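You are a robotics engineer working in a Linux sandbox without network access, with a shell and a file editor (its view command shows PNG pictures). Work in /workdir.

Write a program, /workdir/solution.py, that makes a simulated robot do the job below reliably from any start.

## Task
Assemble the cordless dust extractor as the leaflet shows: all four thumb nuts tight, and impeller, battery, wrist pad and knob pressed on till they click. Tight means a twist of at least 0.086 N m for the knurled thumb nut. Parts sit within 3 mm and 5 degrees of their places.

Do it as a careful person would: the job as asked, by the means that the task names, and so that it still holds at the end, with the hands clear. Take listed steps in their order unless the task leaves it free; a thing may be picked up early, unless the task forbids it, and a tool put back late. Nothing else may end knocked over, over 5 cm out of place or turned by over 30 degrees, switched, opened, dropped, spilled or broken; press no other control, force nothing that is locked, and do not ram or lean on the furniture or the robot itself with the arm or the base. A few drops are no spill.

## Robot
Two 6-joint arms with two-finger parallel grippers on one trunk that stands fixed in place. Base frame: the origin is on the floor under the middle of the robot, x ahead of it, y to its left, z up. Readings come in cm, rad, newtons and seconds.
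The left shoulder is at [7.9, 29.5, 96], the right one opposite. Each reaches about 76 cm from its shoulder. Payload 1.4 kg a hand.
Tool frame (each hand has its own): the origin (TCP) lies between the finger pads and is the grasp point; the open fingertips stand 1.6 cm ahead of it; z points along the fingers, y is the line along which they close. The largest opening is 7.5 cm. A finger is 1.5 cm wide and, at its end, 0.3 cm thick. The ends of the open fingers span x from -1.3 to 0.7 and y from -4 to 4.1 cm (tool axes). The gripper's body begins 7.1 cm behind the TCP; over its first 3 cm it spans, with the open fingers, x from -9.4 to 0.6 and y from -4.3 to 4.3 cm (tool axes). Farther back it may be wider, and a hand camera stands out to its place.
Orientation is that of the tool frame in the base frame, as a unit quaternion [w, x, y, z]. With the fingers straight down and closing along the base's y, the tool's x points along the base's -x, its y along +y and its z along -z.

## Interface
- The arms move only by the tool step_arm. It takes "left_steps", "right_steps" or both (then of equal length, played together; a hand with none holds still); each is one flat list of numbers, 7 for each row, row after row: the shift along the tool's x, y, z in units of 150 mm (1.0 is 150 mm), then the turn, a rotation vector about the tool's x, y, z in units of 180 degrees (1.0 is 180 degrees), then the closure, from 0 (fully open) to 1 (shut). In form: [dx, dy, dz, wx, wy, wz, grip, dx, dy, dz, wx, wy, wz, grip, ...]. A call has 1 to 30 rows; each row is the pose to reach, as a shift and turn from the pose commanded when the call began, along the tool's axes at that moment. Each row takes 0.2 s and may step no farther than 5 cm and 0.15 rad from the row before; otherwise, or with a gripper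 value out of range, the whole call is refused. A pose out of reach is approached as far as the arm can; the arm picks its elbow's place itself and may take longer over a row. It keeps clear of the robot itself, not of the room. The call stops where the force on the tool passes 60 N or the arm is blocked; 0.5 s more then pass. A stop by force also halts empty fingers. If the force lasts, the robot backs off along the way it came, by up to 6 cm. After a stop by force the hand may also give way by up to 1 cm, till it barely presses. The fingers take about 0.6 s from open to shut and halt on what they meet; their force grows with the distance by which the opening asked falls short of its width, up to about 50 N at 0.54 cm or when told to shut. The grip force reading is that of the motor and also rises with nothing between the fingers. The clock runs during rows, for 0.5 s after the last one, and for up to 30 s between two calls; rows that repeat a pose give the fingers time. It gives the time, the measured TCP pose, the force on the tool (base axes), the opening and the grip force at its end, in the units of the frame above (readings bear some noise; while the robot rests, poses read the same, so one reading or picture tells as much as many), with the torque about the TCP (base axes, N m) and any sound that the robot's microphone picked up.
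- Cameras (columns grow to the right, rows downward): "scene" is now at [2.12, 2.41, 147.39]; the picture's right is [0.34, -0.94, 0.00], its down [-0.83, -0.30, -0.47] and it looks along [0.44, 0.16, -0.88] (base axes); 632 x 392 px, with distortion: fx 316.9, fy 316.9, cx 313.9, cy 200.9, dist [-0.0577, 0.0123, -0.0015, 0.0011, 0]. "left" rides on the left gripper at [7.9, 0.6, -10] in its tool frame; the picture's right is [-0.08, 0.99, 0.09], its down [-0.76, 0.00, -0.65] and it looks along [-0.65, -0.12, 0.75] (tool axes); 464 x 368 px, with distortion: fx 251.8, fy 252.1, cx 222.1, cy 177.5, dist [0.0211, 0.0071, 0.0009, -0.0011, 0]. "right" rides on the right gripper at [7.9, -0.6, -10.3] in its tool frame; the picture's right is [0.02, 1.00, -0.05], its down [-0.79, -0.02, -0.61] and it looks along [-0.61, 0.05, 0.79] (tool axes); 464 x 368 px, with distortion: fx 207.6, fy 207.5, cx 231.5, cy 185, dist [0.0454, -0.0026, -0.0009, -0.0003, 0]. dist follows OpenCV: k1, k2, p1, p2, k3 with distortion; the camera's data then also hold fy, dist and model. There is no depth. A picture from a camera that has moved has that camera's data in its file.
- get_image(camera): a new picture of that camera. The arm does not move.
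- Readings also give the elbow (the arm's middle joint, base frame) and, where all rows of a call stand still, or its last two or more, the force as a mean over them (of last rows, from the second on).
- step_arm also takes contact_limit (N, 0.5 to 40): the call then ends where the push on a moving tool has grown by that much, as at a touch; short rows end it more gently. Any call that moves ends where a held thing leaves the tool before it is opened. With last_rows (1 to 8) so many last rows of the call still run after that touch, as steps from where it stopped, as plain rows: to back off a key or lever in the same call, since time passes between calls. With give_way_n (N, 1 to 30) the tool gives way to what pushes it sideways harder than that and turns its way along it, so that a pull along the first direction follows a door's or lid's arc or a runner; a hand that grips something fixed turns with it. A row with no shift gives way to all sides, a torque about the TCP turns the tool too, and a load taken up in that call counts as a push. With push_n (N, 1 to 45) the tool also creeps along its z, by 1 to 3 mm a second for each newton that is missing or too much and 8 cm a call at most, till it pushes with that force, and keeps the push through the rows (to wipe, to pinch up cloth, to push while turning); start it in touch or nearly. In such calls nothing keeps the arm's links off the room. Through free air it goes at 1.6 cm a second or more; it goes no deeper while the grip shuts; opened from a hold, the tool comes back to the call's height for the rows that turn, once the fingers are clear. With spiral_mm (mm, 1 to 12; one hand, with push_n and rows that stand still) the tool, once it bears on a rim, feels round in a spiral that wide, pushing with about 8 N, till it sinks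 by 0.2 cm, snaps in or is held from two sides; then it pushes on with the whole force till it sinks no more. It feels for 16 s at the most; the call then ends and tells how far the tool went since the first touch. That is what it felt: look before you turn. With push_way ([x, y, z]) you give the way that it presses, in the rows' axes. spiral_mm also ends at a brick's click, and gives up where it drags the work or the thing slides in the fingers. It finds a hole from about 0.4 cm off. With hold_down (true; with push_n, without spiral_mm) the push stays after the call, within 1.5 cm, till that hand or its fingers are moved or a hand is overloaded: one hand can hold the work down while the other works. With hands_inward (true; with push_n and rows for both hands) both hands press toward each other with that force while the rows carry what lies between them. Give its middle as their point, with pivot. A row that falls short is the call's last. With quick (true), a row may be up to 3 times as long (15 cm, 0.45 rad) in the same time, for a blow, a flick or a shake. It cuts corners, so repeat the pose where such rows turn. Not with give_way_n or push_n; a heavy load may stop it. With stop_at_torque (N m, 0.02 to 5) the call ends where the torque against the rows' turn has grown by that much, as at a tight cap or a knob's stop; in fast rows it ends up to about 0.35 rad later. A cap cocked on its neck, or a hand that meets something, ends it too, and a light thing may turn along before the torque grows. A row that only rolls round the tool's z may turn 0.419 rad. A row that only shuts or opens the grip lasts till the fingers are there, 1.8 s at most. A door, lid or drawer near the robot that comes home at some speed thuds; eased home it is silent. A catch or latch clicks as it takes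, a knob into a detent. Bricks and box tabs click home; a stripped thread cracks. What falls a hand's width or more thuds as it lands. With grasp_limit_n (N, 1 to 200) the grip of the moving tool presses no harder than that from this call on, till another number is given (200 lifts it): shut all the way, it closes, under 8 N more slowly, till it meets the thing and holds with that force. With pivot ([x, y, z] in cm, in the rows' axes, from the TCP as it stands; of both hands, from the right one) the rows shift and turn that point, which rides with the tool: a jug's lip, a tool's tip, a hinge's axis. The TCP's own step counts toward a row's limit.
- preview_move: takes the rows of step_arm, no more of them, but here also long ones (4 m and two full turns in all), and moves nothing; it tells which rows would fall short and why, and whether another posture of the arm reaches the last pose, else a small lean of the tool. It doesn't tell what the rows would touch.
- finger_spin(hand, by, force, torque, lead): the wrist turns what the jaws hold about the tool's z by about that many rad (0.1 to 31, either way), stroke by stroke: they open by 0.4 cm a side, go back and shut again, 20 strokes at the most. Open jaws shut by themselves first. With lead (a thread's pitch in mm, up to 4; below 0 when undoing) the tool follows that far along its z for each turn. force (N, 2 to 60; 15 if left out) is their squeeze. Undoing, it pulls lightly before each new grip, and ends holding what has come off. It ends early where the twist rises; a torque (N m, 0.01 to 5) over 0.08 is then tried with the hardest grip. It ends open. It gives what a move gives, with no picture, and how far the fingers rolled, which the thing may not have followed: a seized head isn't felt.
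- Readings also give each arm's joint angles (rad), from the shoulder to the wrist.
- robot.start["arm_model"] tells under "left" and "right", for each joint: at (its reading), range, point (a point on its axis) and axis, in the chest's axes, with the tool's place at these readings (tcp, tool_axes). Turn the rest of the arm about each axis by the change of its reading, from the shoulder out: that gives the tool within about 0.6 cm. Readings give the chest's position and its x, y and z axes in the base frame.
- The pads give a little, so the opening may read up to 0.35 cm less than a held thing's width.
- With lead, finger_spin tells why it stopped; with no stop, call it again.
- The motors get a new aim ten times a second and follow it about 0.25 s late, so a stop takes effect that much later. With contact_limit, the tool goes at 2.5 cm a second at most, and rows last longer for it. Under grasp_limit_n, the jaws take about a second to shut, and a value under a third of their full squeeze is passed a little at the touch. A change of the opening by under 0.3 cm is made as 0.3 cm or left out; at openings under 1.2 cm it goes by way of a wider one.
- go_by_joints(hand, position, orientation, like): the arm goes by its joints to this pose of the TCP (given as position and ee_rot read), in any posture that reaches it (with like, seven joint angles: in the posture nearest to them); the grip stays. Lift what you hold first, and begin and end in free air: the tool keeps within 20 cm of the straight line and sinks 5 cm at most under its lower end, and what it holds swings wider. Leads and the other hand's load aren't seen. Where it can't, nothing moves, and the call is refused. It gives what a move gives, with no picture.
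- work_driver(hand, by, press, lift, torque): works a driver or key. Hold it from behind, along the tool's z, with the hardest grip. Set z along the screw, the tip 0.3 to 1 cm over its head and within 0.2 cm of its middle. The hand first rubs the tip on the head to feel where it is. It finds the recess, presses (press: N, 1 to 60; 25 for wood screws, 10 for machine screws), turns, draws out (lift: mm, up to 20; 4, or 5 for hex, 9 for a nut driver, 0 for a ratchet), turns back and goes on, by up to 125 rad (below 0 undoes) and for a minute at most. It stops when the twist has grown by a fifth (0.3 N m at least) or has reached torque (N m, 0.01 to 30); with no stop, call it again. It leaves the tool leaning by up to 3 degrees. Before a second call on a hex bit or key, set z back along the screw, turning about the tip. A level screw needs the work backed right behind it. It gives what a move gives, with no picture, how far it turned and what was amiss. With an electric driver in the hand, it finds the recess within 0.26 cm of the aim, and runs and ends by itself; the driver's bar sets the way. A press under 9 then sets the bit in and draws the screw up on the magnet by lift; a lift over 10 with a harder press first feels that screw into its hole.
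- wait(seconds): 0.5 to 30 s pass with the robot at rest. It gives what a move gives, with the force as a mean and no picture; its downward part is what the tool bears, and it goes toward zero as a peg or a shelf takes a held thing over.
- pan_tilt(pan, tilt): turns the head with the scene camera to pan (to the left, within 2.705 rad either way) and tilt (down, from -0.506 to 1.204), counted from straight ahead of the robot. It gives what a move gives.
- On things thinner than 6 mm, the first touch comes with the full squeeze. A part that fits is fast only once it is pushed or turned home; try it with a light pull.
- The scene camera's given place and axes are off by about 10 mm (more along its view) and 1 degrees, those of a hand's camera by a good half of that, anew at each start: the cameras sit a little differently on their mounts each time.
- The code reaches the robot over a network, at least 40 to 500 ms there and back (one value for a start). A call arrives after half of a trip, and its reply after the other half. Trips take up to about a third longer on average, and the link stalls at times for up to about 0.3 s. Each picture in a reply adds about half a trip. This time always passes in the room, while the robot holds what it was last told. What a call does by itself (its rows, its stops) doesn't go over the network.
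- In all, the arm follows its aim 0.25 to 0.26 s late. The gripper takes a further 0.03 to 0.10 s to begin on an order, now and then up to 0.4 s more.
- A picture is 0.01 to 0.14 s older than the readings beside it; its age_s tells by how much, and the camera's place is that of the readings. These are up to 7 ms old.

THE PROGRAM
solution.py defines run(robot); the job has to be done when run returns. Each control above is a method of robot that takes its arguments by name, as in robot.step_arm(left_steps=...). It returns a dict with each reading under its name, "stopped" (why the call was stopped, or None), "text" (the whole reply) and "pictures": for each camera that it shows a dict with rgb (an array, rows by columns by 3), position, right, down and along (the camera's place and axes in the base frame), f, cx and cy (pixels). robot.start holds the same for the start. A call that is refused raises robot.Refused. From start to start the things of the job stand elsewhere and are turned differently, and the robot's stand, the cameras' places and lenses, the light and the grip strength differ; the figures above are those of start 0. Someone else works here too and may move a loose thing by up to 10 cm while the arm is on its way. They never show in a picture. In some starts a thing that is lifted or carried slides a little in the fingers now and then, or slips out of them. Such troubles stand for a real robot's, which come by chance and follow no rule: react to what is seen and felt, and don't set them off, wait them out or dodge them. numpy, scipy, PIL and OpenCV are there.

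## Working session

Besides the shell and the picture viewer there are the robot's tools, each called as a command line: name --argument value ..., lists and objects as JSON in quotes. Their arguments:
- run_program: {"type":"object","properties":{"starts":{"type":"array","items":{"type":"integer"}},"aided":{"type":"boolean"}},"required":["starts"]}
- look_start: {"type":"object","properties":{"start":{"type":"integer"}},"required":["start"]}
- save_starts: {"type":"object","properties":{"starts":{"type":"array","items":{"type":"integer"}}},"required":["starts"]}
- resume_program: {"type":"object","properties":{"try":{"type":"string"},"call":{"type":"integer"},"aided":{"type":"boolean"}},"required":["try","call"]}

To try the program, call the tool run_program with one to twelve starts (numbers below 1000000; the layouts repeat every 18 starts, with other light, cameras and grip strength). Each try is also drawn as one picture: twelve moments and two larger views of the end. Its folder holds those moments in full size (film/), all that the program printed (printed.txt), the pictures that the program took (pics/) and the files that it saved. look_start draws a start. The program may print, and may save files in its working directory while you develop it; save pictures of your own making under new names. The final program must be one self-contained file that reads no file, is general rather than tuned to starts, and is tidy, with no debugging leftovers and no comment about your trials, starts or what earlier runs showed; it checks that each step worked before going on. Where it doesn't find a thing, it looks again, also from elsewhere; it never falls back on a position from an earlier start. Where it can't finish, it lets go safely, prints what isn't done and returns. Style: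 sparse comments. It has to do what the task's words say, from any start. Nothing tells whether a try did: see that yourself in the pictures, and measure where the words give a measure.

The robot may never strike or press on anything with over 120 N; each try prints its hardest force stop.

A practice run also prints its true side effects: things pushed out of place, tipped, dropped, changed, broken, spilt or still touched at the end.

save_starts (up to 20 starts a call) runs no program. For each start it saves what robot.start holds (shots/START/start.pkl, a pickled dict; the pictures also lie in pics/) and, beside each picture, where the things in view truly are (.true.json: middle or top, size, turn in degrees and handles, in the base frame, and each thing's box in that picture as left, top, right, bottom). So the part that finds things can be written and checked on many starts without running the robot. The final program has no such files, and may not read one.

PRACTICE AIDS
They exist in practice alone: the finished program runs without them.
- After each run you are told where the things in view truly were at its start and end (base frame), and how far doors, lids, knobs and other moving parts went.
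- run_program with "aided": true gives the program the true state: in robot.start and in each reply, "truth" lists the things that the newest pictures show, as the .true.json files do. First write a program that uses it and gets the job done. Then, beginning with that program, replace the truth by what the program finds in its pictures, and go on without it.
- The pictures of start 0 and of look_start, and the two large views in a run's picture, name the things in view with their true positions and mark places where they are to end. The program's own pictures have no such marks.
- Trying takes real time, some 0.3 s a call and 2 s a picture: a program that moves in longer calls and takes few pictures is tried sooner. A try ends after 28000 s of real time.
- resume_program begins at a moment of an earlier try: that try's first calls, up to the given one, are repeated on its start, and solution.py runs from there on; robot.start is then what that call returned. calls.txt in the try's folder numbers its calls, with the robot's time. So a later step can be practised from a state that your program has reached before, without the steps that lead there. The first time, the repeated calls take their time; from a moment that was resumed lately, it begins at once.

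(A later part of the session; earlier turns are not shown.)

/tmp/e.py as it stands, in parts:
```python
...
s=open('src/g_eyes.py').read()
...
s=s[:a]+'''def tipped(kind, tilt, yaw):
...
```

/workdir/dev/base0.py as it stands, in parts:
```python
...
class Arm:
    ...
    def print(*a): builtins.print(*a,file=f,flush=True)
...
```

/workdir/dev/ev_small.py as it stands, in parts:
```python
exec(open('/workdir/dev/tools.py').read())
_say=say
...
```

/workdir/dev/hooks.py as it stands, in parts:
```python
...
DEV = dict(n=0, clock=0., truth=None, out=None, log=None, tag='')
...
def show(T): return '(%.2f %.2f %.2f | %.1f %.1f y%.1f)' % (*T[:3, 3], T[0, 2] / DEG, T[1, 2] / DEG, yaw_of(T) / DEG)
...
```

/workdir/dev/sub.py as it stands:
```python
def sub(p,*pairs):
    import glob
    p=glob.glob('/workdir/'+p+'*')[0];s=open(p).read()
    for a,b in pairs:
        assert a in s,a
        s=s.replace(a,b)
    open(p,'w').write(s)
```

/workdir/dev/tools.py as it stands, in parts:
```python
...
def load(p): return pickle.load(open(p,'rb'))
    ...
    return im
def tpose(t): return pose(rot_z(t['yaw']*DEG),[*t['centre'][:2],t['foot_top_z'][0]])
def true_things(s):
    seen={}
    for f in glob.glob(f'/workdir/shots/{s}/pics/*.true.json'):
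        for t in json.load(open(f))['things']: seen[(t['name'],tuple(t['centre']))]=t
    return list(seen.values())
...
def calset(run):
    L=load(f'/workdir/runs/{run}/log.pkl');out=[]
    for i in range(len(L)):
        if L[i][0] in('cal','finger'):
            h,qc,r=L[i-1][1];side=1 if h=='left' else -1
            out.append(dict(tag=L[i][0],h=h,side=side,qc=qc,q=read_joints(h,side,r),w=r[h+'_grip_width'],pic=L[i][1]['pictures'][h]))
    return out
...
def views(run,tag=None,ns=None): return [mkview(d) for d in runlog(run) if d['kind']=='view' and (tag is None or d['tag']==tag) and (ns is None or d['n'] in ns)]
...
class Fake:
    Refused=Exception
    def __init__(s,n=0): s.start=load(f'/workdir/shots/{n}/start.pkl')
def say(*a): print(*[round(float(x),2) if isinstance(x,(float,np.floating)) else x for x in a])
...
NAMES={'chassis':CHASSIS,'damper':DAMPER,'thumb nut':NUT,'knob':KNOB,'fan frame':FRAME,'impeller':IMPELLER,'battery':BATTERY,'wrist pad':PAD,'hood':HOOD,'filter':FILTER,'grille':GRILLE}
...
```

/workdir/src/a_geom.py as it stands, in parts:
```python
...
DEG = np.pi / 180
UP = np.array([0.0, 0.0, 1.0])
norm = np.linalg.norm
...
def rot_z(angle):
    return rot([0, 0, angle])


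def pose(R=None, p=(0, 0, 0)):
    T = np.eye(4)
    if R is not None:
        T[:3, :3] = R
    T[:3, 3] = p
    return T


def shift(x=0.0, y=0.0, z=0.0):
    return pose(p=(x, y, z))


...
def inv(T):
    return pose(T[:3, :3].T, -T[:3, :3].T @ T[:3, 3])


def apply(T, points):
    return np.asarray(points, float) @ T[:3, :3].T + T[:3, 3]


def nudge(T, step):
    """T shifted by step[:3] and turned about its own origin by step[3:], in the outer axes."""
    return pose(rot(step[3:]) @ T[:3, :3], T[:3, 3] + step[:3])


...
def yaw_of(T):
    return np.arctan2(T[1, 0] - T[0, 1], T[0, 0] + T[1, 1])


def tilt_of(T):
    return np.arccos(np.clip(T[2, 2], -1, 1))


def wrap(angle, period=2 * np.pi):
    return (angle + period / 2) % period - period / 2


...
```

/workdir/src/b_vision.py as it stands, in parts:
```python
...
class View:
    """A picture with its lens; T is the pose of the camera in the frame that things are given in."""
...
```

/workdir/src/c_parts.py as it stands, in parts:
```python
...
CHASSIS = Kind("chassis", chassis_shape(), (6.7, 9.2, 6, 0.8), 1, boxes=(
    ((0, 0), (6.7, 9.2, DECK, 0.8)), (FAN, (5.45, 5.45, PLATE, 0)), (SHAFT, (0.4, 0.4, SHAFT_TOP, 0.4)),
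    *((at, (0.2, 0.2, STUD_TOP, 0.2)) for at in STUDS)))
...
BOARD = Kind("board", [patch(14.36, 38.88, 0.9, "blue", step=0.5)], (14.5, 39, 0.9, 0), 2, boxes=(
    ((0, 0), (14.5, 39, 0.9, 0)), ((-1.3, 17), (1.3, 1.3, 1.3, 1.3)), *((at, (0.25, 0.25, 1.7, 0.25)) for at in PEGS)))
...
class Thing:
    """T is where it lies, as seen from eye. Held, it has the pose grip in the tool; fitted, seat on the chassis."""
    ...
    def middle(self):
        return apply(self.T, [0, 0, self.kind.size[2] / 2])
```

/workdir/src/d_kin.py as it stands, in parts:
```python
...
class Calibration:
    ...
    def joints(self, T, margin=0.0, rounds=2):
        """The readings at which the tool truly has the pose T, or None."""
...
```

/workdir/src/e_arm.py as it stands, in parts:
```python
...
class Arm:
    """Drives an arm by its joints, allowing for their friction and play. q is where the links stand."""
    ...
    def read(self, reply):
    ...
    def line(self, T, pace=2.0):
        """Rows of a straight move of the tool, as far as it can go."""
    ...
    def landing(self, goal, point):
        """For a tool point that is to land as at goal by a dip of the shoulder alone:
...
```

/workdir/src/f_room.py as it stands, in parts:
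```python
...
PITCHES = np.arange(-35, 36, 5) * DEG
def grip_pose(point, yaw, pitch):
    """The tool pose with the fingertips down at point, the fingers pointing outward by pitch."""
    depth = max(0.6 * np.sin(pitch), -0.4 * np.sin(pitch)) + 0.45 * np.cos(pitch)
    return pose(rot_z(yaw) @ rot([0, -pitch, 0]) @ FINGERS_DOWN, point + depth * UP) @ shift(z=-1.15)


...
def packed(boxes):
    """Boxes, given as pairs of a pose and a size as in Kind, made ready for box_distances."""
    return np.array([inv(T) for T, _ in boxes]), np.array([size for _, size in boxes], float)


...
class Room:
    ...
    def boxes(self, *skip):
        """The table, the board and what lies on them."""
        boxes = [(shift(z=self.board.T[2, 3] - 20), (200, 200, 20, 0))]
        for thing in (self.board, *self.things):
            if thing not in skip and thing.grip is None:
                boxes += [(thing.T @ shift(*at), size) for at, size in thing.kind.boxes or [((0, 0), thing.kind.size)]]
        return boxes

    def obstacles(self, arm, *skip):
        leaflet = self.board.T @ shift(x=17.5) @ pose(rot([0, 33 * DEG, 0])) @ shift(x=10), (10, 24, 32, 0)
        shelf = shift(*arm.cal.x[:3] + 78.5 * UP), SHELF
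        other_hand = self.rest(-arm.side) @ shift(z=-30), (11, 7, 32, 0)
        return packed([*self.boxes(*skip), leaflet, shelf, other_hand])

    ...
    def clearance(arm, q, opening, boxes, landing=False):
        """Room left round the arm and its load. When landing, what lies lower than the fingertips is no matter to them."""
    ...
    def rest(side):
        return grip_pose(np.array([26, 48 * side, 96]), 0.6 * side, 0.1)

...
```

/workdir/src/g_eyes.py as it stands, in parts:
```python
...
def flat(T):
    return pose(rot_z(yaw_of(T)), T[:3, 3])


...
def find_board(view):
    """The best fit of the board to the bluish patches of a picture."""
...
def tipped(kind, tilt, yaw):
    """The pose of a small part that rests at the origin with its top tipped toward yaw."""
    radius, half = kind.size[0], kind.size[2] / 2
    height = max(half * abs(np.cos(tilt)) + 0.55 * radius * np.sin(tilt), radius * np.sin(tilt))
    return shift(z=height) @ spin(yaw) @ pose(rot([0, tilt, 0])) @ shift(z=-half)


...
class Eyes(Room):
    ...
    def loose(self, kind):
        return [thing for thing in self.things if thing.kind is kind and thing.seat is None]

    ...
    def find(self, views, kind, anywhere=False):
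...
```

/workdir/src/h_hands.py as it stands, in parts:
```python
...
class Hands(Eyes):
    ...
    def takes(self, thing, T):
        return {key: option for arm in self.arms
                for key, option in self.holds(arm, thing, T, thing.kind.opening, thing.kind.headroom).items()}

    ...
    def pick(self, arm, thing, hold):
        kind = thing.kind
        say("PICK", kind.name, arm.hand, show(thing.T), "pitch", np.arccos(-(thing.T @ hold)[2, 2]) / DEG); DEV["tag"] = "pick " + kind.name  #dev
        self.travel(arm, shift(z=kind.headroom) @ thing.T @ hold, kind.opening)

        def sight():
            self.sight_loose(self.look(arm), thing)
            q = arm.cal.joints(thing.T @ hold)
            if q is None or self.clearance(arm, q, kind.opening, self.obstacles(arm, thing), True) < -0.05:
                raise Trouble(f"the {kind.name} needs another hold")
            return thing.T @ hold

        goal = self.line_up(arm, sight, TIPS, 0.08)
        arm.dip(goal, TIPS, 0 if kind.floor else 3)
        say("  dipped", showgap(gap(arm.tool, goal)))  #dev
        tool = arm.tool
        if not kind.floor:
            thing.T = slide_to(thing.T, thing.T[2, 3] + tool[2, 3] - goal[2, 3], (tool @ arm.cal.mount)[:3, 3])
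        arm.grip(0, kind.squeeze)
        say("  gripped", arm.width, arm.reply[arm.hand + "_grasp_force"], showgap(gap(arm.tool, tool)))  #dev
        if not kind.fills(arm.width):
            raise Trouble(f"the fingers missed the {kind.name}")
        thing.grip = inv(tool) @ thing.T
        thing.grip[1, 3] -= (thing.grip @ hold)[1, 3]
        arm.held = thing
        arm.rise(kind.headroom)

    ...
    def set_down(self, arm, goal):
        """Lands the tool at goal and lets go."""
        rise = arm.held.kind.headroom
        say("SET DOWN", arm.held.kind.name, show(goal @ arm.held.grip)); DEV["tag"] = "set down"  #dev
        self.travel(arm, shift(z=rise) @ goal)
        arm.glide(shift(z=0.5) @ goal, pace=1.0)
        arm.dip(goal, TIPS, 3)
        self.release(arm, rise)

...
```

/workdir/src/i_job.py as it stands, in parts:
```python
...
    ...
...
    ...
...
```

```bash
        for arm in self.arms:
            boxes = self.obstacles(arm, thing)

            @functools.cache
            def strain(point, yaw, pitch):
                return self.strain(arm, grip_pose(np.array(point), yaw, pitch), kind.opening, boxes, kind.headroom)

            spots = [tuple(spot) for spot in self.spots(thing)]
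            for (facing, lean), before, after in itertools.product(facings, PITCHES, PITCHES):
                left, first = lean + before - after, strain(tuple(foot), facing, before)
                upright = abs(left) < 21 * DEG
                if first == np.inf or not upright and abs(abs(left) - np.pi / 2) > 21 * DEG:
                    continue
                for spot, yaw in itertools.product(spots, yaws):
                    cost = first + strain(spot, yaw, after) + 6 * abs(wrap(left, np.pi / 2)) + abs(before) + abs(after)
                    if cost < np.inf and not upright:
                        cost += 20 + strain(spot, yaw, -np.sign(left) * PITCHES[-1])
                    plans.append((cost, arm, facing, before, spot, yaw, after))
        cost, arm, facing, before, spot, yaw, after = min(plans, key=lambda plan: plan[0], default=[np.inf] * 7)
        if cost == np.inf:
            raise Trouble(f"the tipped {kind.name} cannot be got at")
        say("STAND UP", cost, tilt / DEG, facing / DEG, before / DEG, yaw / DEG, after / DEG)  #dev
        self.pick(arm, thing, inv(thing.T) @ grip_pose(foot, facing, before))
        self.set_down(arm, grip_pose(np.array(spot), yaw, after))
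        self.lose(thing, thing.middle)

E
cat > src/i_job.py <<'E'

# ---------------------------------------------------------------- the job

@dataclasses.dataclass
class Step:
    """A part comes down from rise above its seat, meets its guide at entry, and is in it once lower than inside.
    base is what it is lined up by; a part that hides its base is lined up from beside it."""
    kind: Kind
    seat: np.ndarray
    rise: float
    entry: float
    inside: float
    base: Kind = CHASSIS
    clicks: bool = False


STEPS = [*(Step(DAMPER, shift(*at, PLATE), 5.5, 4.05, 3.6) for at in STUDS),
         Step(FRAME, shift(*FAN, 2.9), 4.5, 3.05, 2.55),
         Step(IMPELLER, shift(*FAN, 3.4), 3.5, 1.95, 1.4, FRAME, clicks=True),
         *(Step(NUT, shift(*STUDS[k], 5.4), 2.2, 0.55, 0.7) for k in (0, 3, 1, 2)),
         Step(BATTERY, shift(*BAY, DECK), 2.5, 1.1, 1.3, clicks=True),
         Step(PAD, shift(*BAY, DECK), 3.3, 1.1, 0.85, clicks=True),
         Step(KNOB, shift(*SHAFT, 1.6), 2.2, 1.0, 0.65, clicks=True),
         Step(HOOD, shift(*FAN, DECK), 6.5, 0.5, 0.35),
         Step(FILTER, shift(*FAN, 7.2), 4.2, 2.6, 2.1, HOOD),
         Step(GRILLE, shift(*FAN, 9.3), 2.2, 0.5, 0.35, HOOD)]
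PECKS = 0.1 * np.array([(0, 0), (0, 0), (1, 0), (-1, 0), (0, 1), (0, -1), (2, 0), (-2, 0)])
NUT_TURNS, NUT_OPENING, TIGHT = 6.4, 3.2, 0.14


class Job(Hands):
    def get_ready(self):
        for arm in self.arms:
            arm.follow(arm.sweep(arm.q, arm.cal.joints(self.rest(arm.side))))
        for pan in (0, 0.25, -0.25):
            with contextlib.suppress(Trouble):
                view = self.overview(pan)
                self.find([view], CHASSIS)
            if self.things:
                break
        else:
            raise Trouble("the chassis is not in sight")
        self.chassis = self.things[0]
        self.chassis.T, self.chassis.seat = slide_to(flat(self.chassis.T), self.level, view.T[:3, 3]), np.eye(4)
        for kind in (IMPELLER, FRAME, PAD, HOOD, FILTER, GRILLE, BATTERY):
            self.find([view], kind)
        views = []
        for arm in self.arms[::-1]:
            arm.cal.x[:3] = self.arms[1].cal.x[:3]
            views += self.calibrate(arm)
            DEV["tag"] = "survey"  #dev
            slants = [(0, -20, 0), (0, -35, 0), (0, 0, 0), (0, 15, 0), (60, -20, 0), (-60, -20, 0), (0, 30, 0), (0, 50, 0)]
            views += filter(None, (self.peer(arm, apply(self.board.T, [-10, y * arm.side, 1]), 24, slants, 1.6) for y in (4, 20, 36)))
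        self.find_small(views, [DAMPER, NUT, KNOB])

    def take_stock(self):
        """Checks from the head that the large things are still where they were."""
        view = self.overview()
        whole = [solid.moved(t.seat) for t in self.things if t.seat is not None and not t.kind.small for solid in t.kind.shape]
        for thing in [self.chassis] + [t for t in self.things if t.seat is None and t.grip is None and not t.kind.small]:
            kind = dataclasses.replace(CHASSIS, shape=whole) if thing is self.chassis else thing.kind
            known = self.things
            self.things = [t for t in known if t is not thing and (t.seat is None or thing is not self.chassis)]
            fit = Fit(view, kind.shape, thing.T, spread(0.5, 0.05, 0.3, 3), self.in_the_way(view, thing.middle), (3, 2, 2))
            say("  stock", kind.name, fit.share, fit.count, showgap(gap(fit.T, thing.T)))  #dev
            if fit.share < 0.65:
                fit = self.find_large(view, kind, thing.T[:3, 3] + lattice((-6, 6, 2), (-6, 6, 2), (0, 0, 1)))
            self.things = known
            if fit and (norm(gap(fit.T, thing.T)[:2]) > 0.5 or abs(gap(fit.T, thing.T)[5]) > 3 * DEG):
                thing.T = fit.T
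        self.move_chassis(pose(rot_z(yaw_of(self.chassis.T)), (*self.chassis.T[:2, 3], self.level)))

    def recover(self):
        """After trouble: gets the hand clear and empty, and looks at how things now lie."""
        arm = self.active
        if arm:
            if arm.held and not arm.held.kind.fills(arm.width) or arm.held and arm.slipped:
                arm.play([arm.motor] * 3)
            if arm.held and not arm.held.kind.fills(arm.width):
                self.lose(arm.held, arm.tool[:3, 3])
                arm.held = None
            if not arm.held:
                arm.grip(min(max(arm.width + 0.8, arm.opening), 7.5))
            if arm.tool[2, 3] < self.level + 14:
                arm.rise(5.5)
        self.take_stock()
        if arm and arm.held:
            self.put_aside(arm)

    def fetch(self, step):
        """Gives the arm once it holds the step's part as the seat needs it; None after a move that only prepares that."""
        kind = step.kind
        if self.missing(kind):
            self.seek(kind, self.last_seen.get(kind))
        if not self.loose(kind):
            raise Trouble(f"no {kind.name} is to be seen")
        parts = sorted(self.loose(kind), key=lambda part: (part.tries, part.kind.small and tilt_of(part.T) > 0.3))
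        upright = [part for part in parts if not kind.small or tilt_of(part.T) < 0.3]
        puts = {key: option for arm in self.arms
                for key, option in self.holds(arm, parts[0], self.chassis.T @ step.seat, kind.width + 0.8, step.rise).items()}
        if not puts:
            raise Trouble(f"the seat of the {kind.name} is out of reach")
        strain, arm, hold, part = min(((*self.carry(self.takes(part, part.T), puts), part) for part in upright),
                                      key=lambda plan: plan[0] + 3 * plan[3].tries, default=[np.inf] * 4)
        part = parts[0] if strain == np.inf else part
        part.tries += 1
        if strain < np.inf:
            self.pick(arm, part, hold)
            return arm
        if part in upright:
            self.relay(part, puts)
        else:
            self.stand_up(part)
        part.tries -= 1
        return None

    def look_round(self, arm, base, above):
        """Finds a base that the held thing will hide, from either side of the tool pose above it."""
        found = []
        for side in (1, -1):
            with contextlib.suppress(Trouble):
                self.travel(arm, shift(*side * 6.5 * above[:2, 1]) @ above)
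                self.sight_base(self.look(arm), base)
                found.append(self.chassis.T)
        if not found:
            raise Trouble(f"the {base.kind.name} is not where it was")
        self.move_chassis(nudge(found[0], gap(found[-1], found[0]) / 2))

    def insert(self, arm, step):
        """Brings the held part into its guide and down; gives its seat, turned to suit."""
        part, base = arm.held, next(t for t in self.things if t.kind is step.base)
        seat = step.seat @ self.turned_to_suit(arm, self.chassis.T @ step.seat, step.rise)
        if step.base is HOOD:
            self.look_round(arm, base, shift(z=step.rise) @ self.chassis.T @ seat @ inv(part.grip))
        self.travel(arm, shift(z=step.rise) @ self.chassis.T @ seat @ inv(part.grip))

        def sight(offset):
            view = self.look(arm)
            self.sight_held(view, part)
            if step.base is not HOOD:
                self.sight_base(view, base)
            across = unit(view.tool[:2, 1])
            aside = offset[0] * across[::-1] * [1, -1] + offset[1] * across
            return shift(*aside, step.entry) @ self.chassis.T @ seat @ inv(part.grip)

        for offset in PECKS:
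            goal = self.line_up(arm, functools.partial(sight, offset), part.grip[:3, 3], 0.045)
            point, home = part.grip[:3, 3], shift(z=-step.entry) @ goal
            arm.heard = ""
            arm.dip(goal, point, 2)
            if step.entry < 1:
                arm.dip(shift(z=-0.2) @ goal, point, 3)
            else:
                arm.lower(shift(z=-1) @ goal, point)
            height = (apply(arm.tool, point) - apply(home, point))[2]
            say("PECK", offset, "height", height, showgap(gap(arm.tool @ part.grip, home @ part.grip)), dev_where(self, arm, seat))  #dev
            if height < step.inside or arm.clicked:
                if step.entry > 1.2:
                    arm.lower(home, point)
                return seat
            arm.rise(0.6)
        raise Trouble(f"the {part.kind.name} does not go into its place")

    @staticmethod
    def press(arm, point, forces, lowest):
        """Bears down ever harder till something clicks or the tool point sinks too far."""
        aim = arm.aim
        for force in forces:
            if arm.clicked or apply(arm.tool, point)[2] < lowest - 0.02 * force:
                break
            arm.ease(aim + arm.bearing(-force * UP, point))
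            say("  press", force, apply(arm.tool, point)[2] - lowest, arm.reply[arm.hand + "_wrist_force"])  #dev

    def press_with_tips(self, arm, part):
        top = apply(part.T, [0, 0, part.kind.size[2]])
        goal = shift(*top - apply(arm.tool, TIPS)) @ arm.tool
        arm.glide(shift(z=2) @ goal, 0.7 if part.kind.small else 0)
        self.line_up(arm, lambda: shift(z=0.6) @ goal, TIPS, 0.1)
        arm.lower(goal, TIPS)
        self.press(arm, TIPS, range(10, 50, 7), top[2] - 0.6)
        arm.ease(arm.motor)
        arm.rise(2.5, part.kind.opening)

    def confirm(self, arm, part, base):
        """Checks by eye that a part which was let go sits in its seat."""
        kind = part.kind
        prior = spread(0.5, 0.02, 0.3, 0.1) if kind.small else spread(0.5, 0.05, 2, 4)
        for view in itertools.chain([self.look(arm)], (view for _ in [0] for view in self.glance(part.middle))):
            with contextlib.suppress(Trouble):
                self.sight_base(view, base)
                fit = search(view, kind.shape, [part.T], prior, self.in_the_way(view, part.middle, part), 10, 2, (4, 3, 2))
                say("CONFIRM", view.n, kind.name, fit and (round(float(fit.share), 2), int(fit.count), showgap(gap(fit.T, part.T))), true_rel(kind.name, part.seat)); dev_fit(view, kind, fit)  #dev
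                if fit and fit.share > 0.55 and norm(gap(fit.T, part.T)[:3]) < 0.25 and norm(gap(fit.T, part.T)[3:5]) < 3 * DEG:
                    return
        part.seat = None
        raise Trouble(f"the {kind.name} does not sit in its place")

    def fit(self, arm, step):
        part = arm.held
        DEV["tag"] = "put " + part.kind.name  #dev
        seat = self.insert(arm, step)
        if step.clicks and not arm.clicked:
            arm.play([arm.aim] * 3, 0, grasp_limit_n=200.0)
            self.press(arm, part.grip[:3, 3], range(6, 31, 6), (self.chassis.T @ seat)[2, 3] - 0.3)
        if part.kind is NUT:
            self.start_nut(arm, (self.chassis.T @ seat)[:3, 3])
        self.release(arm, max(step.entry + 1, part.kind.headroom))
        part.seat, part.T = seat, self.chassis.T @ seat
        try:
            if step.clicks and not arm.clicked:
                self.press_with_tips(arm, part)
            if step.clicks and not arm.clicked:
                raise Trouble(f"the {part.kind.name} did not click")
            self.confirm(arm, part, self.chassis)
        except Trouble:
            part.seat = None
            raise

    def start_nut(self, arm, axis):
        """Gives the nut its first turn, in the grip that brought it."""
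        boxes, path = self.obstacles(arm), []
        for angle in np.arange(1, 17) * 0.12:
            q = arm.cal.joints(shift(*axis) @ spin(-angle) @ shift(*-axis) @ arm.tool, 0.05)
            if q is None or self.clearance(arm, q, NUT_OPENING, boxes, True) < 0.2:
                break
            path.append(q)
        if path:
            arm.follow(path + path[-1:], extra=arm.bearing(-2 * UP, TIPS))
        arm.held.turned = 0.12 * len(path)
        say("  started", arm.held.turned, arm.twist)  #dev

    def stroke_plan(self, nut):
        """The arm and pitch that can turn a nut through the widest angle, and the yaws where a stroke begins and ends."""
        axis, plans = nut.T[:3, 3] + 0.4 * UP, []
        for arm, pitch in itertools.product(self.arms, PITCHES):
            boxes, yaws = self.obstacles(arm, nut), heading(arm.side, axis) + np.linspace(1.8, -1.8, 37)
            strains = [self.strain(arm, grip_pose(axis, yaw, pitch), NUT_OPENING, boxes, 2) for yaw in yaws]
            for first, last in itertools.combinations(range(len(yaws)), 2):
                if last - first <= 24:
                    cost = np.mean(strains[first:last + 1]) + abs(pitch - 0.2) * 3 + (arm is not self.active)
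                    plans.append((cost + 120 / (last - first), arm, pitch, yaws[first], yaws[last]))
        cost, *plan = min(plans, key=lambda plan: plan[0])
        if cost == np.inf:
            raise Trouble("a thumb nut cannot be got at")
        return plan

    def tighten(self, nut):
        """Runs a nut down with a grip light enough to slip, then twists it with a firm one till it is tight."""
        arm, pitch, begin, end = self.stroke_plan(nut)
        say("TIGHTEN", arm.hand, pitch / DEG, begin - end); DEV["tag"] = "tighten"  #dev

        def at(yaw):
            return grip_pose(nut.T[:3, 3] + 0.4 * UP, yaw, pitch)

        def swing(a, b, push=0.0, pace=0.125):
            n = int(abs(b - a) / pace) + 1
            path = [arm.cal.joints(at(a + (b - a) * k / n)) for k in (*range(1, n), n - 0.4, n - 0.1, n)]
            if any(q is None for q in path):
                raise Trouble("the nut has moved out of reach")
            arm.follow(path, extra=arm.bearing(-push * UP, TIPS))

        def sight():
            self.sight_base(self.look(arm), self.chassis)
            return at(begin)

        def twist():
            """The twist read along a few short, firm strokes."""
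            yaw, readings = begin, []
            arm.grip(0, 40)
            while yaw > max(end + 0.1, begin - 0.7) and sum(r > nut.drag + TIGHT for r in readings) < 2:
                swing(yaw, yaw - 0.15, 8, 0.05)
                yaw -= 0.15
                readings.append(arm.twist)
                if arm.twist > nut.drag + 1.6 * TIGHT:
                    readings.append(arm.twist)
            arm.grip(NUT_OPENING)
            swing(yaw, begin)
            nut.turned += begin - yaw
            sight()
            say("  TWIST", nut.turned / 2 / np.pi, readings, true_rel("nut", nut.seat))  #dev
            return readings

        self.travel(arm, shift(z=2) @ at(begin), NUT_OPENING)
        arm.glide(sight(), pace=1.0)
        if nut.turned < 3:
            nut.drag = np.clip(np.median(twist()), 0.03, 0.15)
        due = NUT_TURNS * 2 * np.pi
        for count in itertools.count(1):
            if nut.turned > due:
                if sum(r > nut.drag + TIGHT for r in twist()) >= 2:
                    return
                due = nut.turned + 2
            if nut.turned > 2 * NUT_TURNS * 2 * np.pi:
                nut.turned /= 2
                raise Trouble("a thumb nut does not come tight")
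            arm.grip(0, 12)
            swing(begin, end, 2)
            nut.turned += begin - end
            say("  stroke", nut.turned / 2 / np.pi, arm.twist, arm.width, showgap(gap(arm.tool, at(end))))  #dev
            if not NUT.fills(arm.width):
                raise Trouble("the fingers missed a thumb nut")
            arm.grip(NUT_OPENING)
            swing(end, begin)
            if count % 3 == 0 or nut.turned > due - 5:
                sight()

    def do(self, step):
        troubles, part = [], None
        for _ in range(14):
            try:
                if troubles and troubles[-1]:
                    troubles.append(None)
                    self.recover()
                if part is None:
                    arm = self.fetch(step)
                    if arm is None:
                        continue
                    held = arm.held
                    self.fit(arm, step)
                    part = held
                if part.kind is NUT:
                    self.tighten(part)
                return
            except (Trouble, self.robot.Refused) as trouble:
                say("TROUBLE", trouble)  #dev
                troubles.append(trouble)
                if sum(map(bool, troubles)) > DEV.get("patience", 6): break  #dev
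        raise Trouble(next(filter(None, troubles[::-1]), f"the {step.kind.name} cannot be brought to its place"))

E
cat > src/z_main.py <<'E'

def run(robot):
    job, left = Job(robot), list(STEPS)
    try:
        job.get_ready()
        while left:
            job.do(left[0])
            left.pop(0)
    except (Trouble, robot.Refused) as trouble:
        print(f"Stopped: {trouble}. Not done: {', '.join(step.kind.name for step in left)}.")
        with contextlib.suppress(Trouble, robot.Refused):
            job.recover()
    with contextlib.suppress(Trouble, robot.Refused):
        job.park()
E
python3 - <<'E'
exec(open('/workdir/dev/sub.py').read())
sub('src/c_',('''        return self.size[0] < 2
''','''        return self.size[0] < 2

    @property
    def opening(self):
        return self.width + 1.4

    @property
    def headroom(self):
        return self.size[2] - self.floor + 1.5

    def fills(self, width):
        return max(self.width - 0.45, 0.08) < width < self.width + 0.3
'''),('''    seat: np.ndarray = None
''','''    seat: np.ndarray = None
    tries: int = 0
    turned: float = 0.0
    drag: float = 0.15
'''))
sub('src/f_',('''self.active = [], None, None, None
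''','''self.active = [], None, None, None
        self.last_seen = {}
'''),('def strain(self, arm, T, opening, boxes, rise):','def strain(self, arm, T, opening, boxes, rise, care=1.0):'),
('q = arm.cal.joints(T, 0.08)','q = arm.cal.joints(T, 0.08 * care)'),('@ T, 0.04)','@ T, 0.055 * care)'),('if room > 0.15 else','if room > 0.15 * care ** 2 else'))
sub('src/e_',('''    def look(self):''','''    def lower(self, T, point):
        self.follow(self.line(T, 0.4), extra=self.bearing(-2 * UP, point))

    def look(self):'''))
sub('src/i_',('''            if arm.held and not arm.held.kind.fills(arm.width) or arm.held and arm.slipped:
                arm.play([arm.motor] * 3)
''','''            arm.ease(arm.motor)
'''))
sub('dev/hooks.py',("def checkpoint(H, name):","""def true_rel(name, near=None):
    c = truth_of('chassis'); ts = truth_of(name)
    if not c or not ts: return ''
    C = tpose(c[0]); t = min(ts, key=lambda t: norm(apply(inv(C), t['centre'])[:2] - near[:2, 3])); T = inv(C) @ tpose(t)
    return 'TRUE(%.1f %.1f %.1f mm y%.0f t%d)' % (*(T[:3, 3] - near[:3, 3]) * 10, yaw_of(T) / DEG, t['tilt'])
def dev_where(H, arm, seat):
    if not DEV['truth']: return ''
    H.look(arm); return true_rel(arm.held.kind.name, seat)
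def checkpoint(H, name):"""),
("d = dict(n=H.robot.n,","d = dict(active=H.active and H.active.hand, last={k.name: v for k, v in H.last_seen.items()}, n=H.robot.n,"),
("    return H\n","""    H.active = {a.hand: a for a in H.arms}.get(d.get('active')); H.last_seen = {kinds[k]: v for k, v in d.get('last', {}).items()}; H.chassis.seat = np.eye(4)
    return H
"""))
E
cat > dev/full.py <<'E'
def run(robot):
    DEV['patience'] = 3; first = 0; t0 = time.time()
    try:
        if robot.start['clock'] > 1:
            q = np.r_[robot.start['left_joint angles'], robot.start['right_joint angles']][[0, 1, 3, 4, 5, 6, 7, 8, 10, 11, 12, 13]]
            import glob
            far = lambda p: abs(np.concatenate([a[0]['motor'] for a in pickle.load(open(p, 'rb'))['arms']]) - q).max()
            p = min(sorted(glob.glob('/workdir/runs/*/cp_s*.pkl'))[::-1], key=far); say('restore', p, far(p))
            H = restore(robot, Job, p[len('/workdir/runs/'):-4]); first = int(p.split('cp_s')[1][:2])
        else:
            H = Job(Counted(robot)); H.get_ready()
        for k in [k for k in ONLY if k >= first]:
            checkpoint(H, 's%02d' % k); say('STEP', k, STEPS[k].kind.name, 'real', int(time.time() - t0))
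            try: H.do(STEPS[k])
            except Trouble as e:
                say('FAILED', k, e); print('failed', k, e); H.recover()
                if STEPS[k].kind in (FRAME, HOOD): break
        H.park(); H.overview(); say('FINAL', *[s.kind.name[-4:] + true_rel(s.kind.name, s.seat)[4:] for s in STEPS], 'real', int(time.time() - t0))
    except Exception: say('CRASH', traceback.format_exc()); print('crash')
ONLY = range(16)
E
dev/build.sh dev/full.py && python3 dev/ev_small.py 017_start{12,24} | sed 's/per 0.[5-7][0-9]\/[0-9.]*; //g'
```

```text
1960 solution.py
017_start12 20s nut 0.53/0.96; nut 0.48/0.92; false nob 0.46/0.89 ACC [-16. -19.]; nut 0.42/0.82; nut 0.40/0.89 MISSED []
017_start24 13s nut 0.62/1.00; nut 0.60/0.99; nut 0.55/0.94; nut 0.46/0.87; false nob 0.27/0.82 ACC [-16. -18.] MISSED []
```

```bash
cd /workdir && cat > dev/dry.py <<'E'
exec(open('/workdir/dev/tools.py').read())
OUT=[]
def say(*a):
    if a[0]=='PICK': OUT.append('%s%d'%(a[2][0].upper(),a[5]))
    elif a[0]=='SET DOWN': OUT.append('>down')
    elif a[0]=='STAND UP': OUT.append('standup(%.0f)'%a[1])
    elif a[0]=='RAKE': OUT.append('rake%s'%(a[1:],))
    elif a[0]=='TIGHTEN': OUT.append('t%s%d:%.1f'%(a[1][0].upper(),a[2],a[3]))
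    elif a[0]=='TROUBLE': OUT.append('!!'+str(a[1]))
    elif a[0]=='travel' and a[4]>.8: OUT.append('short%.1f'%a[4])
def follow(s,path,opening=None,extra=0):
    s.q=s.motor=s.aim=np.array(path[-1]); s.twist=.06; s.reply={s.hand+'_grasp_force':0,s.hand+'_wrist_force':0}
    if opening is not None: s.width=s.opening=opening
def grip(s,opening,squeeze=200): s.opening=opening; s.width=opening or CUR[0].width
def dip(s,goal,point,force=0):
    q=s.q.copy(); q[1]+=s.landing(goal,point)[1][1]; follow(s,[q]); s.heard='snap'
Arm.follow=follow; Arm.grip=grip; Arm.dip=dip; Arm.trim=Arm.play=Arm.ease=lambda *a,**k:None
CUR=[None]
class Dry(Job):
    def look(s,arm): return type('V',(),dict(tool=arm.tool))
    def sight_base(s,*a,**k): pass
    sight_loose=sight_held=confirm=take_stock=sight_base
    def tighten(s,nut): a,p,b,e=s.stroke_plan(nut); say('TIGHTEN',a.hand,p/DEG,b-e)
    def lose(s,t,p):
        tilt=round(tilt_of(t.T)/(np.pi/2))*np.pi/2; t.T=shift(*t.middle[:2],s.level)@tipped(t.kind,tilt,np.arctan2(t.T[1,2],t.T[0,2]))
def world(n,rng):
    H=Dry(Fake(n)); tr=true_things(n); b=[t for t in tr if 'board' in t['name']][0]
    H.board=Thing(BOARD,pose(rot_z(wrap(b['yaw']*DEG+np.pi/2*(abs(wrap(b['yaw']*DEG,np.pi))>.8),np.pi)),[*b['centre'][:2],b['foot_top_z'][0]]))
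    for t in tr:
        for nm,k in NAMES.items():
            if nm in t['name']:
                T=tpose(t)
                if k.small and t['tilt']>15: T=shift(*T[:3,3])@tipped(k,t['tilt']*DEG,rng.uniform(-3,3))
                H.things.append(Thing(k,T))
    H.chassis=[t for t in H.things if t.kind is CHASSIS][0]; H.chassis.seat=np.eye(4); H.board.T[2,3]=H.chassis.T[2,3]-.9
    for a in H.arms: follow(a,[a.cal.joints(H.rest(a.side))])
    return H
if __name__=='__main__':
  for n in map(int,sys.argv[1:]):
    H=world(n%18,np.random.default_rng(n)); DEV['patience']=0; line=[]; t0=time.time()
    for st in STEPS:
        OUT.clear(); CUR[0]=st.kind
        if not H.loose(st.kind): line.append(st.kind.name[-4:]+' -'); continue
        H.missing=lambda k:False
        try: H.do(st)
        except Trouble as e:
            for a in H.arms:
                if a.held: a.held.grip=None; a.held=None
            t=H.loose(st.kind)[0]; t.seat=st.seat; t.T=H.chassis.T@st.seat
        line.append(st.kind.name[-4:]+' '+' '.join(OUT))
    print(n,'(%.0f %.0f y%.0f)'%(*H.chassis.T[:2,3],yaw_of(H.chassis.T)/DEG),'%.0fs'%(time.time()-t0),'|'.join(line).replace('mper ','').replace(' nut ',''),flush=True)
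E
(python3 dev/dry.py 0 1 2 3 4 5 6 7 > /tmp/o1 2>&1 &  python3 dev/dry.py 8 9 10 11 12 13 14 15 16 > /tmp/o2 2>&1; wait); cat /tmp/o1 /tmp/o2
```

```text
Traceback (most recent call last):
  File "/workdir/dev/dry.py", line 40, in <module>
    H=world(n%18,np.random.default_rng(n)); DEV['patience']=0; line=[]; t0=time.time()
  File "/workdir/dev/dry.py", line 27, in world
    H=Dry(Fake(n)); tr=true_things(n); b=[t for t in tr if 'board' in t['name']][0]
                                         ~~~~~~~~~~~~~~~~~~~~~~~~~~~~~~~~~~~~~~~^^^
IndexError: list index out of range
Traceback (most recent call last):
  File "/workdir/dev/dry.py", line 40, in <module>
    H=world(n%18,np.random.default_rng(n)); DEV['patience']=0; line=[]; t0=time.time()
  File "/workdir/dev/dry.py", line 27, in world
    H=Dry(Fake(n)); tr=true_things(n); b=[t for t in tr if 'board' in t['name']][0]
                                         ~~~~~~~~~~~~~~~~~~~~~~~~~~~~~~~~~~~~~~~^^^
IndexError: list index out of range
```

```bash
cd /workdir && ls shots | tr '\n' ' '; cat > /tmp/t3.py <<'E'
exec(open('/workdir/dev/tools.py').read())
def say(*a): pass
out={}
for n in range(17):
    tr={}
    for m in (n,n+18,n+36):
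        if os.path.exists(f'/workdir/shots/{m}'):
            ts=true_things(m); c=[t for t in ts if 'chassis' in t['name']]
            if not c: continue
            dz=75-c[0]['foot_top_z'][0]
            for t in ts:
                if not any(u['name']==t['name'] and norm(np.subtract(u['centre'],t['centre'])[:2])<2 for u in tr.values()): t=dict(t); t['foot_top_z']=[t['foot_top_z'][0]+dz]; tr[len(tr)]=t
    B=None
    for r in [f'017_start{n}',f'017_start{n+18}',f'016_start{n+18}']:
        if os.path.exists(f'/workdir/runs/{r}'):
            V=views(r); c=[t for t in V[0].truth if 'chassis' in t['name']]; dz=75-c[0]['foot_top_z'][0]
            for v in V:
              for t in v.truth or []:
                if not any(u['name']==t['name'] and norm(np.subtract(u['centre'],t['centre'])[:2])<2 for u in tr.values()): t=dict(t); t['foot_top_z']=[t['foot_top_z'][0]+dz]; tr[len(tr)]=t
            v=V[0]; v.T=v.given; break
    else: v=View(load(f'/workdir/shots/{n}/start.pkl')['pictures']['scene']); v.n=0
    f=find_board(v); H=Job(Fake(n)); up=nudge(v.T,np.r_[0,0,0,np.cross(f.T[:3,2],UP)])@inv(v.T); H.board=Thing(BOARD,flat(up@f.T)); v.T=H.board.T@inv(f.T)@v.T
    H.find([v],CHASSIS); C=tpose([t for t in tr.values() if 'chassis' in t['name']][0])
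    ok=bool(H.things) and f.share>.45
    B=flat(C@inv(flat(H.things[0].T))@H.board.T) if ok else pose(rot_z(wrap(yaw_of(C)+np.pi/2,np.pi)*0),C[:3,3])
    out[n]=(B,list(tr.values())); print(n,ok,round(f.share,2),show(B),sum(any(k in t['name'] for k in NAMES) for t in tr.values()),end=' || ')
pickle.dump(out,open('/workdir/dev/layouts.pkl','wb'))
E
python3 /tmp/t3.py; python3 - <<'E'
exec(open('/workdir/dev/sub.py').read())
s=open('/workdir/dev/dry.py').read()
a=s.index('    H=Dry(Fake(n))'); b=s.index('    for t in tr:')
s=s[:a]+"    H=Dry(Fake(n)); B,tr=load('/workdir/dev/layouts.pkl')[n]; H.board=Thing(BOARD,B)\n"+s[b:]
open('/workdir/dev/dry.py','w').write(s)
E
echo; (python3 dev/dry.py 0 1 2 3 4 5 6 7 > /tmp/o1 2>&1 &  python3 dev/dry.py 8 9 10 11 12 13 14 15 16 > /tmp/o2 2>&1; wait); cat /tmp/o1 /tmp/o2
```

```text
0 1 10 11 12 13 14 15 16 2 3 4 5 6 7 8 9 0 True 0.85 (50.18 2.69 74.02 | 0.0 0.0 y3.0) 16 || 1 True 0.82 (46.96 -6.47 74.10 | 0.0 0.0 y-0.3) 16 || 2 True 0.94 (53.66 4.03 74.14 | 0.0 0.0 y37.7) 16 || 3 True 0.82 (49.20 -4.93 74.12 | 0.0 0.0 y1.5) 16 || 4 True 0.79 (35.07 1.13 74.03 | 0.0 0.0 y-0.8) 17 || 5 True 0.87 (41.55 -6.71 74.14 | 0.0 0.0 y-2.4) 16 || 6 True 0.84 (45.70 10.53 74.11 | 0.0 0.0 y4.8) 16 || 7 True 0.89 (49.53 -7.98 74.09 | 0.0 0.0 y-0.9) 16 || 8 True 0.86 (43.08 -15.06 74.12 | 0.0 0.0 y-7.4) 16 || 9 True 0.75 (38.23 1.42 74.10 | 0.0 0.0 y-3.2) 16 || 10 True 0.83 (54.46 3.37 74.08 | 0.0 0.0 y5.0) 16 || 11 True 0.72 (40.70 -0.50 74.15 | 0.0 0.0 y0.4) 16 || 12 True 0.82 (39.06 5.86 74.11 | 0.0 0.0 y-1.0) 16 || 13 True 0.67 (33.06 12.96 74.13 | 0.0 0.0 y7.1) 17 || 14 True 0.92 (46.00 1.69 74.08 | 0.0 0.0 y-1.3) 16 || 15 True 0.7 (43.08 2.64 74.14 | 0.0 0.0 y0.8) 16 || 16 True 0.78 (49.63 -2.47 74.05 | 0.0 0.0 y5.2) 16 || 
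0 (50 4 y-92) 22s L10|L19|L15|R25|rame L14|ller L15|R25 tL10:2.4|R30 tR35:1.6|L29 tL35:2.4|!!the tipped thumbcannot be got at|tery L5| pad R25|knob -|hood L10|lter R35|ille R29
1 (51 -6 y79) 34s R10|R10|L25|L10|rame L19|ller R20|R10 tR10:2.4|R10 tR10:2.4|R10 tR10:2.4|R19 tR25:2.4|tery L35 >down R24| pad R35|knob -|hood L14|lter R10|ille R10
2 (52 1 y-45) 51s L10|L14|L25|L29|rame L19|ller L20|R19 tR25:2.4|R35 tL35:1.4|R35 tL20:2.4|!!the thumbcannot be got at|tery R19| pad R25|knob -|hood L14|lter !!the filter cannot be got at|ille !!the grille cannot be got at
3 (57 -4 y79) 25s R19|L25|L29|R25|rame L29|ller R19|R19 tR35:2.4|R19 tR29:2.4|R10 tR10:2.4|R29 tR35:1.4|tery !!the seat of the battery is out of reach| pad !!the seat of the wrist pad is out of reach|knob -|hood L25|lter R25|ille R19
4 (34 5 y89) 79s L4|L4|!!the dacannot be got at|!!the dacannot be got at|rame L0|ller L10|R14 tR10:2.4|L0 tL10:2.4|R19 tR10:2.4|R25 tR10:2.4|tery L5| pad R0|knob !!the knob cannot be got at|hood L10|lter R10|ille R10
5 (42 -5 y95) 52s R10|L10|L10|L10|rame L10|ller L10|R10 tR10:2.4|R10 tR10:2.4|R19 tR10:2.4|!!the thumbcannot be got at|tery L0 >down L24| pad R0|knob -|hood L10|lter R10|ille R10
6 (47 10 y80) 32s L10|L10|L10|L10|rame L10|ller L10|L10 tL10:2.4|L10 tL10:2.4|R10 tR10:2.4|L19 tL10:2.4|tery L19| pad R35|knob -|hood L10|lter R35|ille R25
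7 (52 -7 y84) 33s R10|L25|L25|R25|rame L25|ller L25|R10 tR10:2.4|R10 tR10:2.4|R10 tR10:2.4|R29 tR29:2.4|tery !!the battery cannot be got at| pad R35|knob -|hood L19|lter R10|ille R14
8 (38 -15 y94) 41s R10|R10|L15|L10|rame L20|ller R10|R10 tR10:2.4|R10 tR10:2.4|R10 tR10:2.4|!!the thumbcannot be got at|tery R4| pad R25|knob -|hood L10|lter R10|ille R10
9 (40 1 y-94) 31s L10|L10|L10|R14|rame L10|ller L10|R10 tR10:2.4|R4 tR10:2.4|!!the tipped thumbcannot be got at|-|tery L10| pad R4|knob L10|hood L10|lter R5|ille R10
10 (55 3 y-85) 49s L14|L29|L25|L35|rame L25|ller L25|L25 tL20:2.4|L35 tL35:0.4|L29 tL35:1.6|R25 tR35:2.0|tery L30| pad R25|knob -|hood L19|lter R35 >down R24 >down R24 >down R24 >down R24 >down R24 >down R24 >down R24 >down R24 >down R24 >down R24 >down R24 >down R24 >down R24 >down|ille R35
11 (40 -1 y-83) 45s L10|L10|L10|L15|rame L10|ller L10|L10 tL10:2.4|L19 tL20:2.4|R14 tR14:2.4|!!the thumbcannot be got at|tery L14| pad R25|knob -|hood L10|lter R5|ille R10
12 (40 6 y-91) 64s L10|L0|L35|!!the dacannot be got at|rame L10|ller L10|L10 tL10:2.4|R10 tR10:2.4|L10 tL10:2.4|!!the thumbcannot be got at|tery L35| pad R25|knob -|hood L10|lter R15|ille R15
13 (34 13 y-83) 51s L10|L20|L20|!!the dacannot be got at|rame L4|ller L10|L10 tL10:2.4|L10 tL10:2.4|L19 tL10:2.4|!!the tipped thumbcannot be got at|tery !!the battery cannot be got at| pad R25|knob R25|hood L10|lter L4|ille R20
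14 (48 4 y-85) 24s L10|L14|L10|L20|rame L10|ller L10|L10 tL10:2.4|R25 tR35:2.0|R35 tL14:2.4|!!the tipped thumbcannot be got at|tery L10| pad R25|knob -|hood L10|lter R29|ille R25
15 (47 4 y-94) 41s L10|L14|L14|!!the dacannot be got at|rame L10|ller L10|L10 tL10:2.4|R20 tR35:2.2|R30 tL20:2.4|L19 tL10:2.4|tery L5| pad R25|knob -|hood L10|lter R30|ille R25
16 (56 -3 y88) 19s R19|R14|L29|L14|rame L25|ller R20|R19 tR35:2.2|R19 tR25:2.4|R10 tR10:2.4|!!the tipped thumbcannot be got at|tery !!the seat of the battery is out of reach| pad !!the seat of the wrist pad is out of reach|knob -|hood L20|lter R25|ille R25
```

```bash
cd /workdir && cat > /tmp/t3.py <<'E'
__name__='x'; exec(open('/workdir/dev/dry.py').read())
np.set_printoptions(precision=1)
H=world(0,np.random.default_rng(0)); a=H.arms[1]; B=packed(H.boxes()[:2])
print([(int(p),round(float(H.clearance(a,a.cal.joints(grip_pose(np.array([42,-20,H.level]),1.5,p*DEG)),3,B,True)),1)) for p in (-40,-35,-30,30,35,40,45)])
for n in (4,5,8,11,12,13,15,7):
    H=world(n,np.random.default_rng(n))
    for t in H.things:
        if t is H.chassis or tilt_of(t.T)>.3 or H.takes(t,t.T): continue
        best=(-9,)
        for a in H.arms:
            bx=H.obstacles(a,t)
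            for p,(x,y,yaw) in itertools.product(PITCHES,t.kind.holds):
                q=a.cal.joints(t.T@grip_pose(np.array([x,y,t.kind.floor]),yaw,p),.08)
                if q is not None:
                    c=H.clearance(a,q,t.kind.opening,bx,True)
                    if c>best[0]: best=(c,a,q,bx,p)
        msg='no ik'
        if len(best)>1:
            c,a,q,bx,p=best; k=np.argmin([H.clearance(a,q,t.kind.opening,(bx[0][i:i+1],bx[1][i:i+1]),True) for i in range(len(bx[0]))]); msg='%.2f pitch %d box %s'%(c,p/DEG,bx[1][k])
        print(n,t.kind.name,t.T[:2,3],apply(inv(H.board.T),t.T[:3,3]),msg)
E
python3 /tmp/t3.py
```

```text
[(-40, -0.4), (-35, 0.6), (-30, 1.6), (30, 3.6), (35, 2.4), (40, 1.2), (45, -0.0)]
4 damper [19.3 18.6] [-16.   17.2   0. ] -0.12 pitch -25 box [14.5 39.   0.9  0. ]
4 damper [19.5 14.1] [-15.8  12.7   0. ] -0.32 pitch -25 box [0.2 0.2 6.  0.2]
4 knob [ 18.9 -17.5] [-15.9 -18.9   0. ] -0.12 pitch -25 box [14.5 39.   0.9  0. ]
5 thumb nut [ 24.4 -40.9] [-15.7 -34.9   0. ] -0.13 pitch 0 box [14.5 39.   0.9  0. ]
8 thumb nut [ 23.4 -46.5] [-15.5 -33.7   0. ] -0.13 pitch 0 box [14.5 39.   0.9  0. ]
11 thumb nut [ 24.8 -36.1] [-16.2 -35.5   0. ] -0.05 pitch -14 box [4.2 2.5 3.5 0.4]
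12 damper [23.2 11.6] [-16.    5.5   0. ] 0.14 pitch 29 box [14.5 39.   0.9  0. ]
12 thumb nut [ 22.8 -18.9] [-15.8 -25.    0. ] 0.02 pitch -20 box [14.5 39.   0.9  0. ]
13 damper [20.1 40.7] [-9.4 29.1  0.9] 0.12 pitch -20 box [16.5 58.   7.5  0. ]
13 battery [35.8 54.1] [ 7.8 40.5 -0.1] -0.37 pitch -20 box [14.5 39.   0.9  0. ]
15 damper [27.3 17.8] [-15.6  15.4   0. ] 0.07 pitch 0 box [14.5 39.   0.9  0. ]
7 battery [47.  21.1] [-3.  29.   0.9] -0.12 pitch 35 box [0.1 5.8 8.4 0. ]
```

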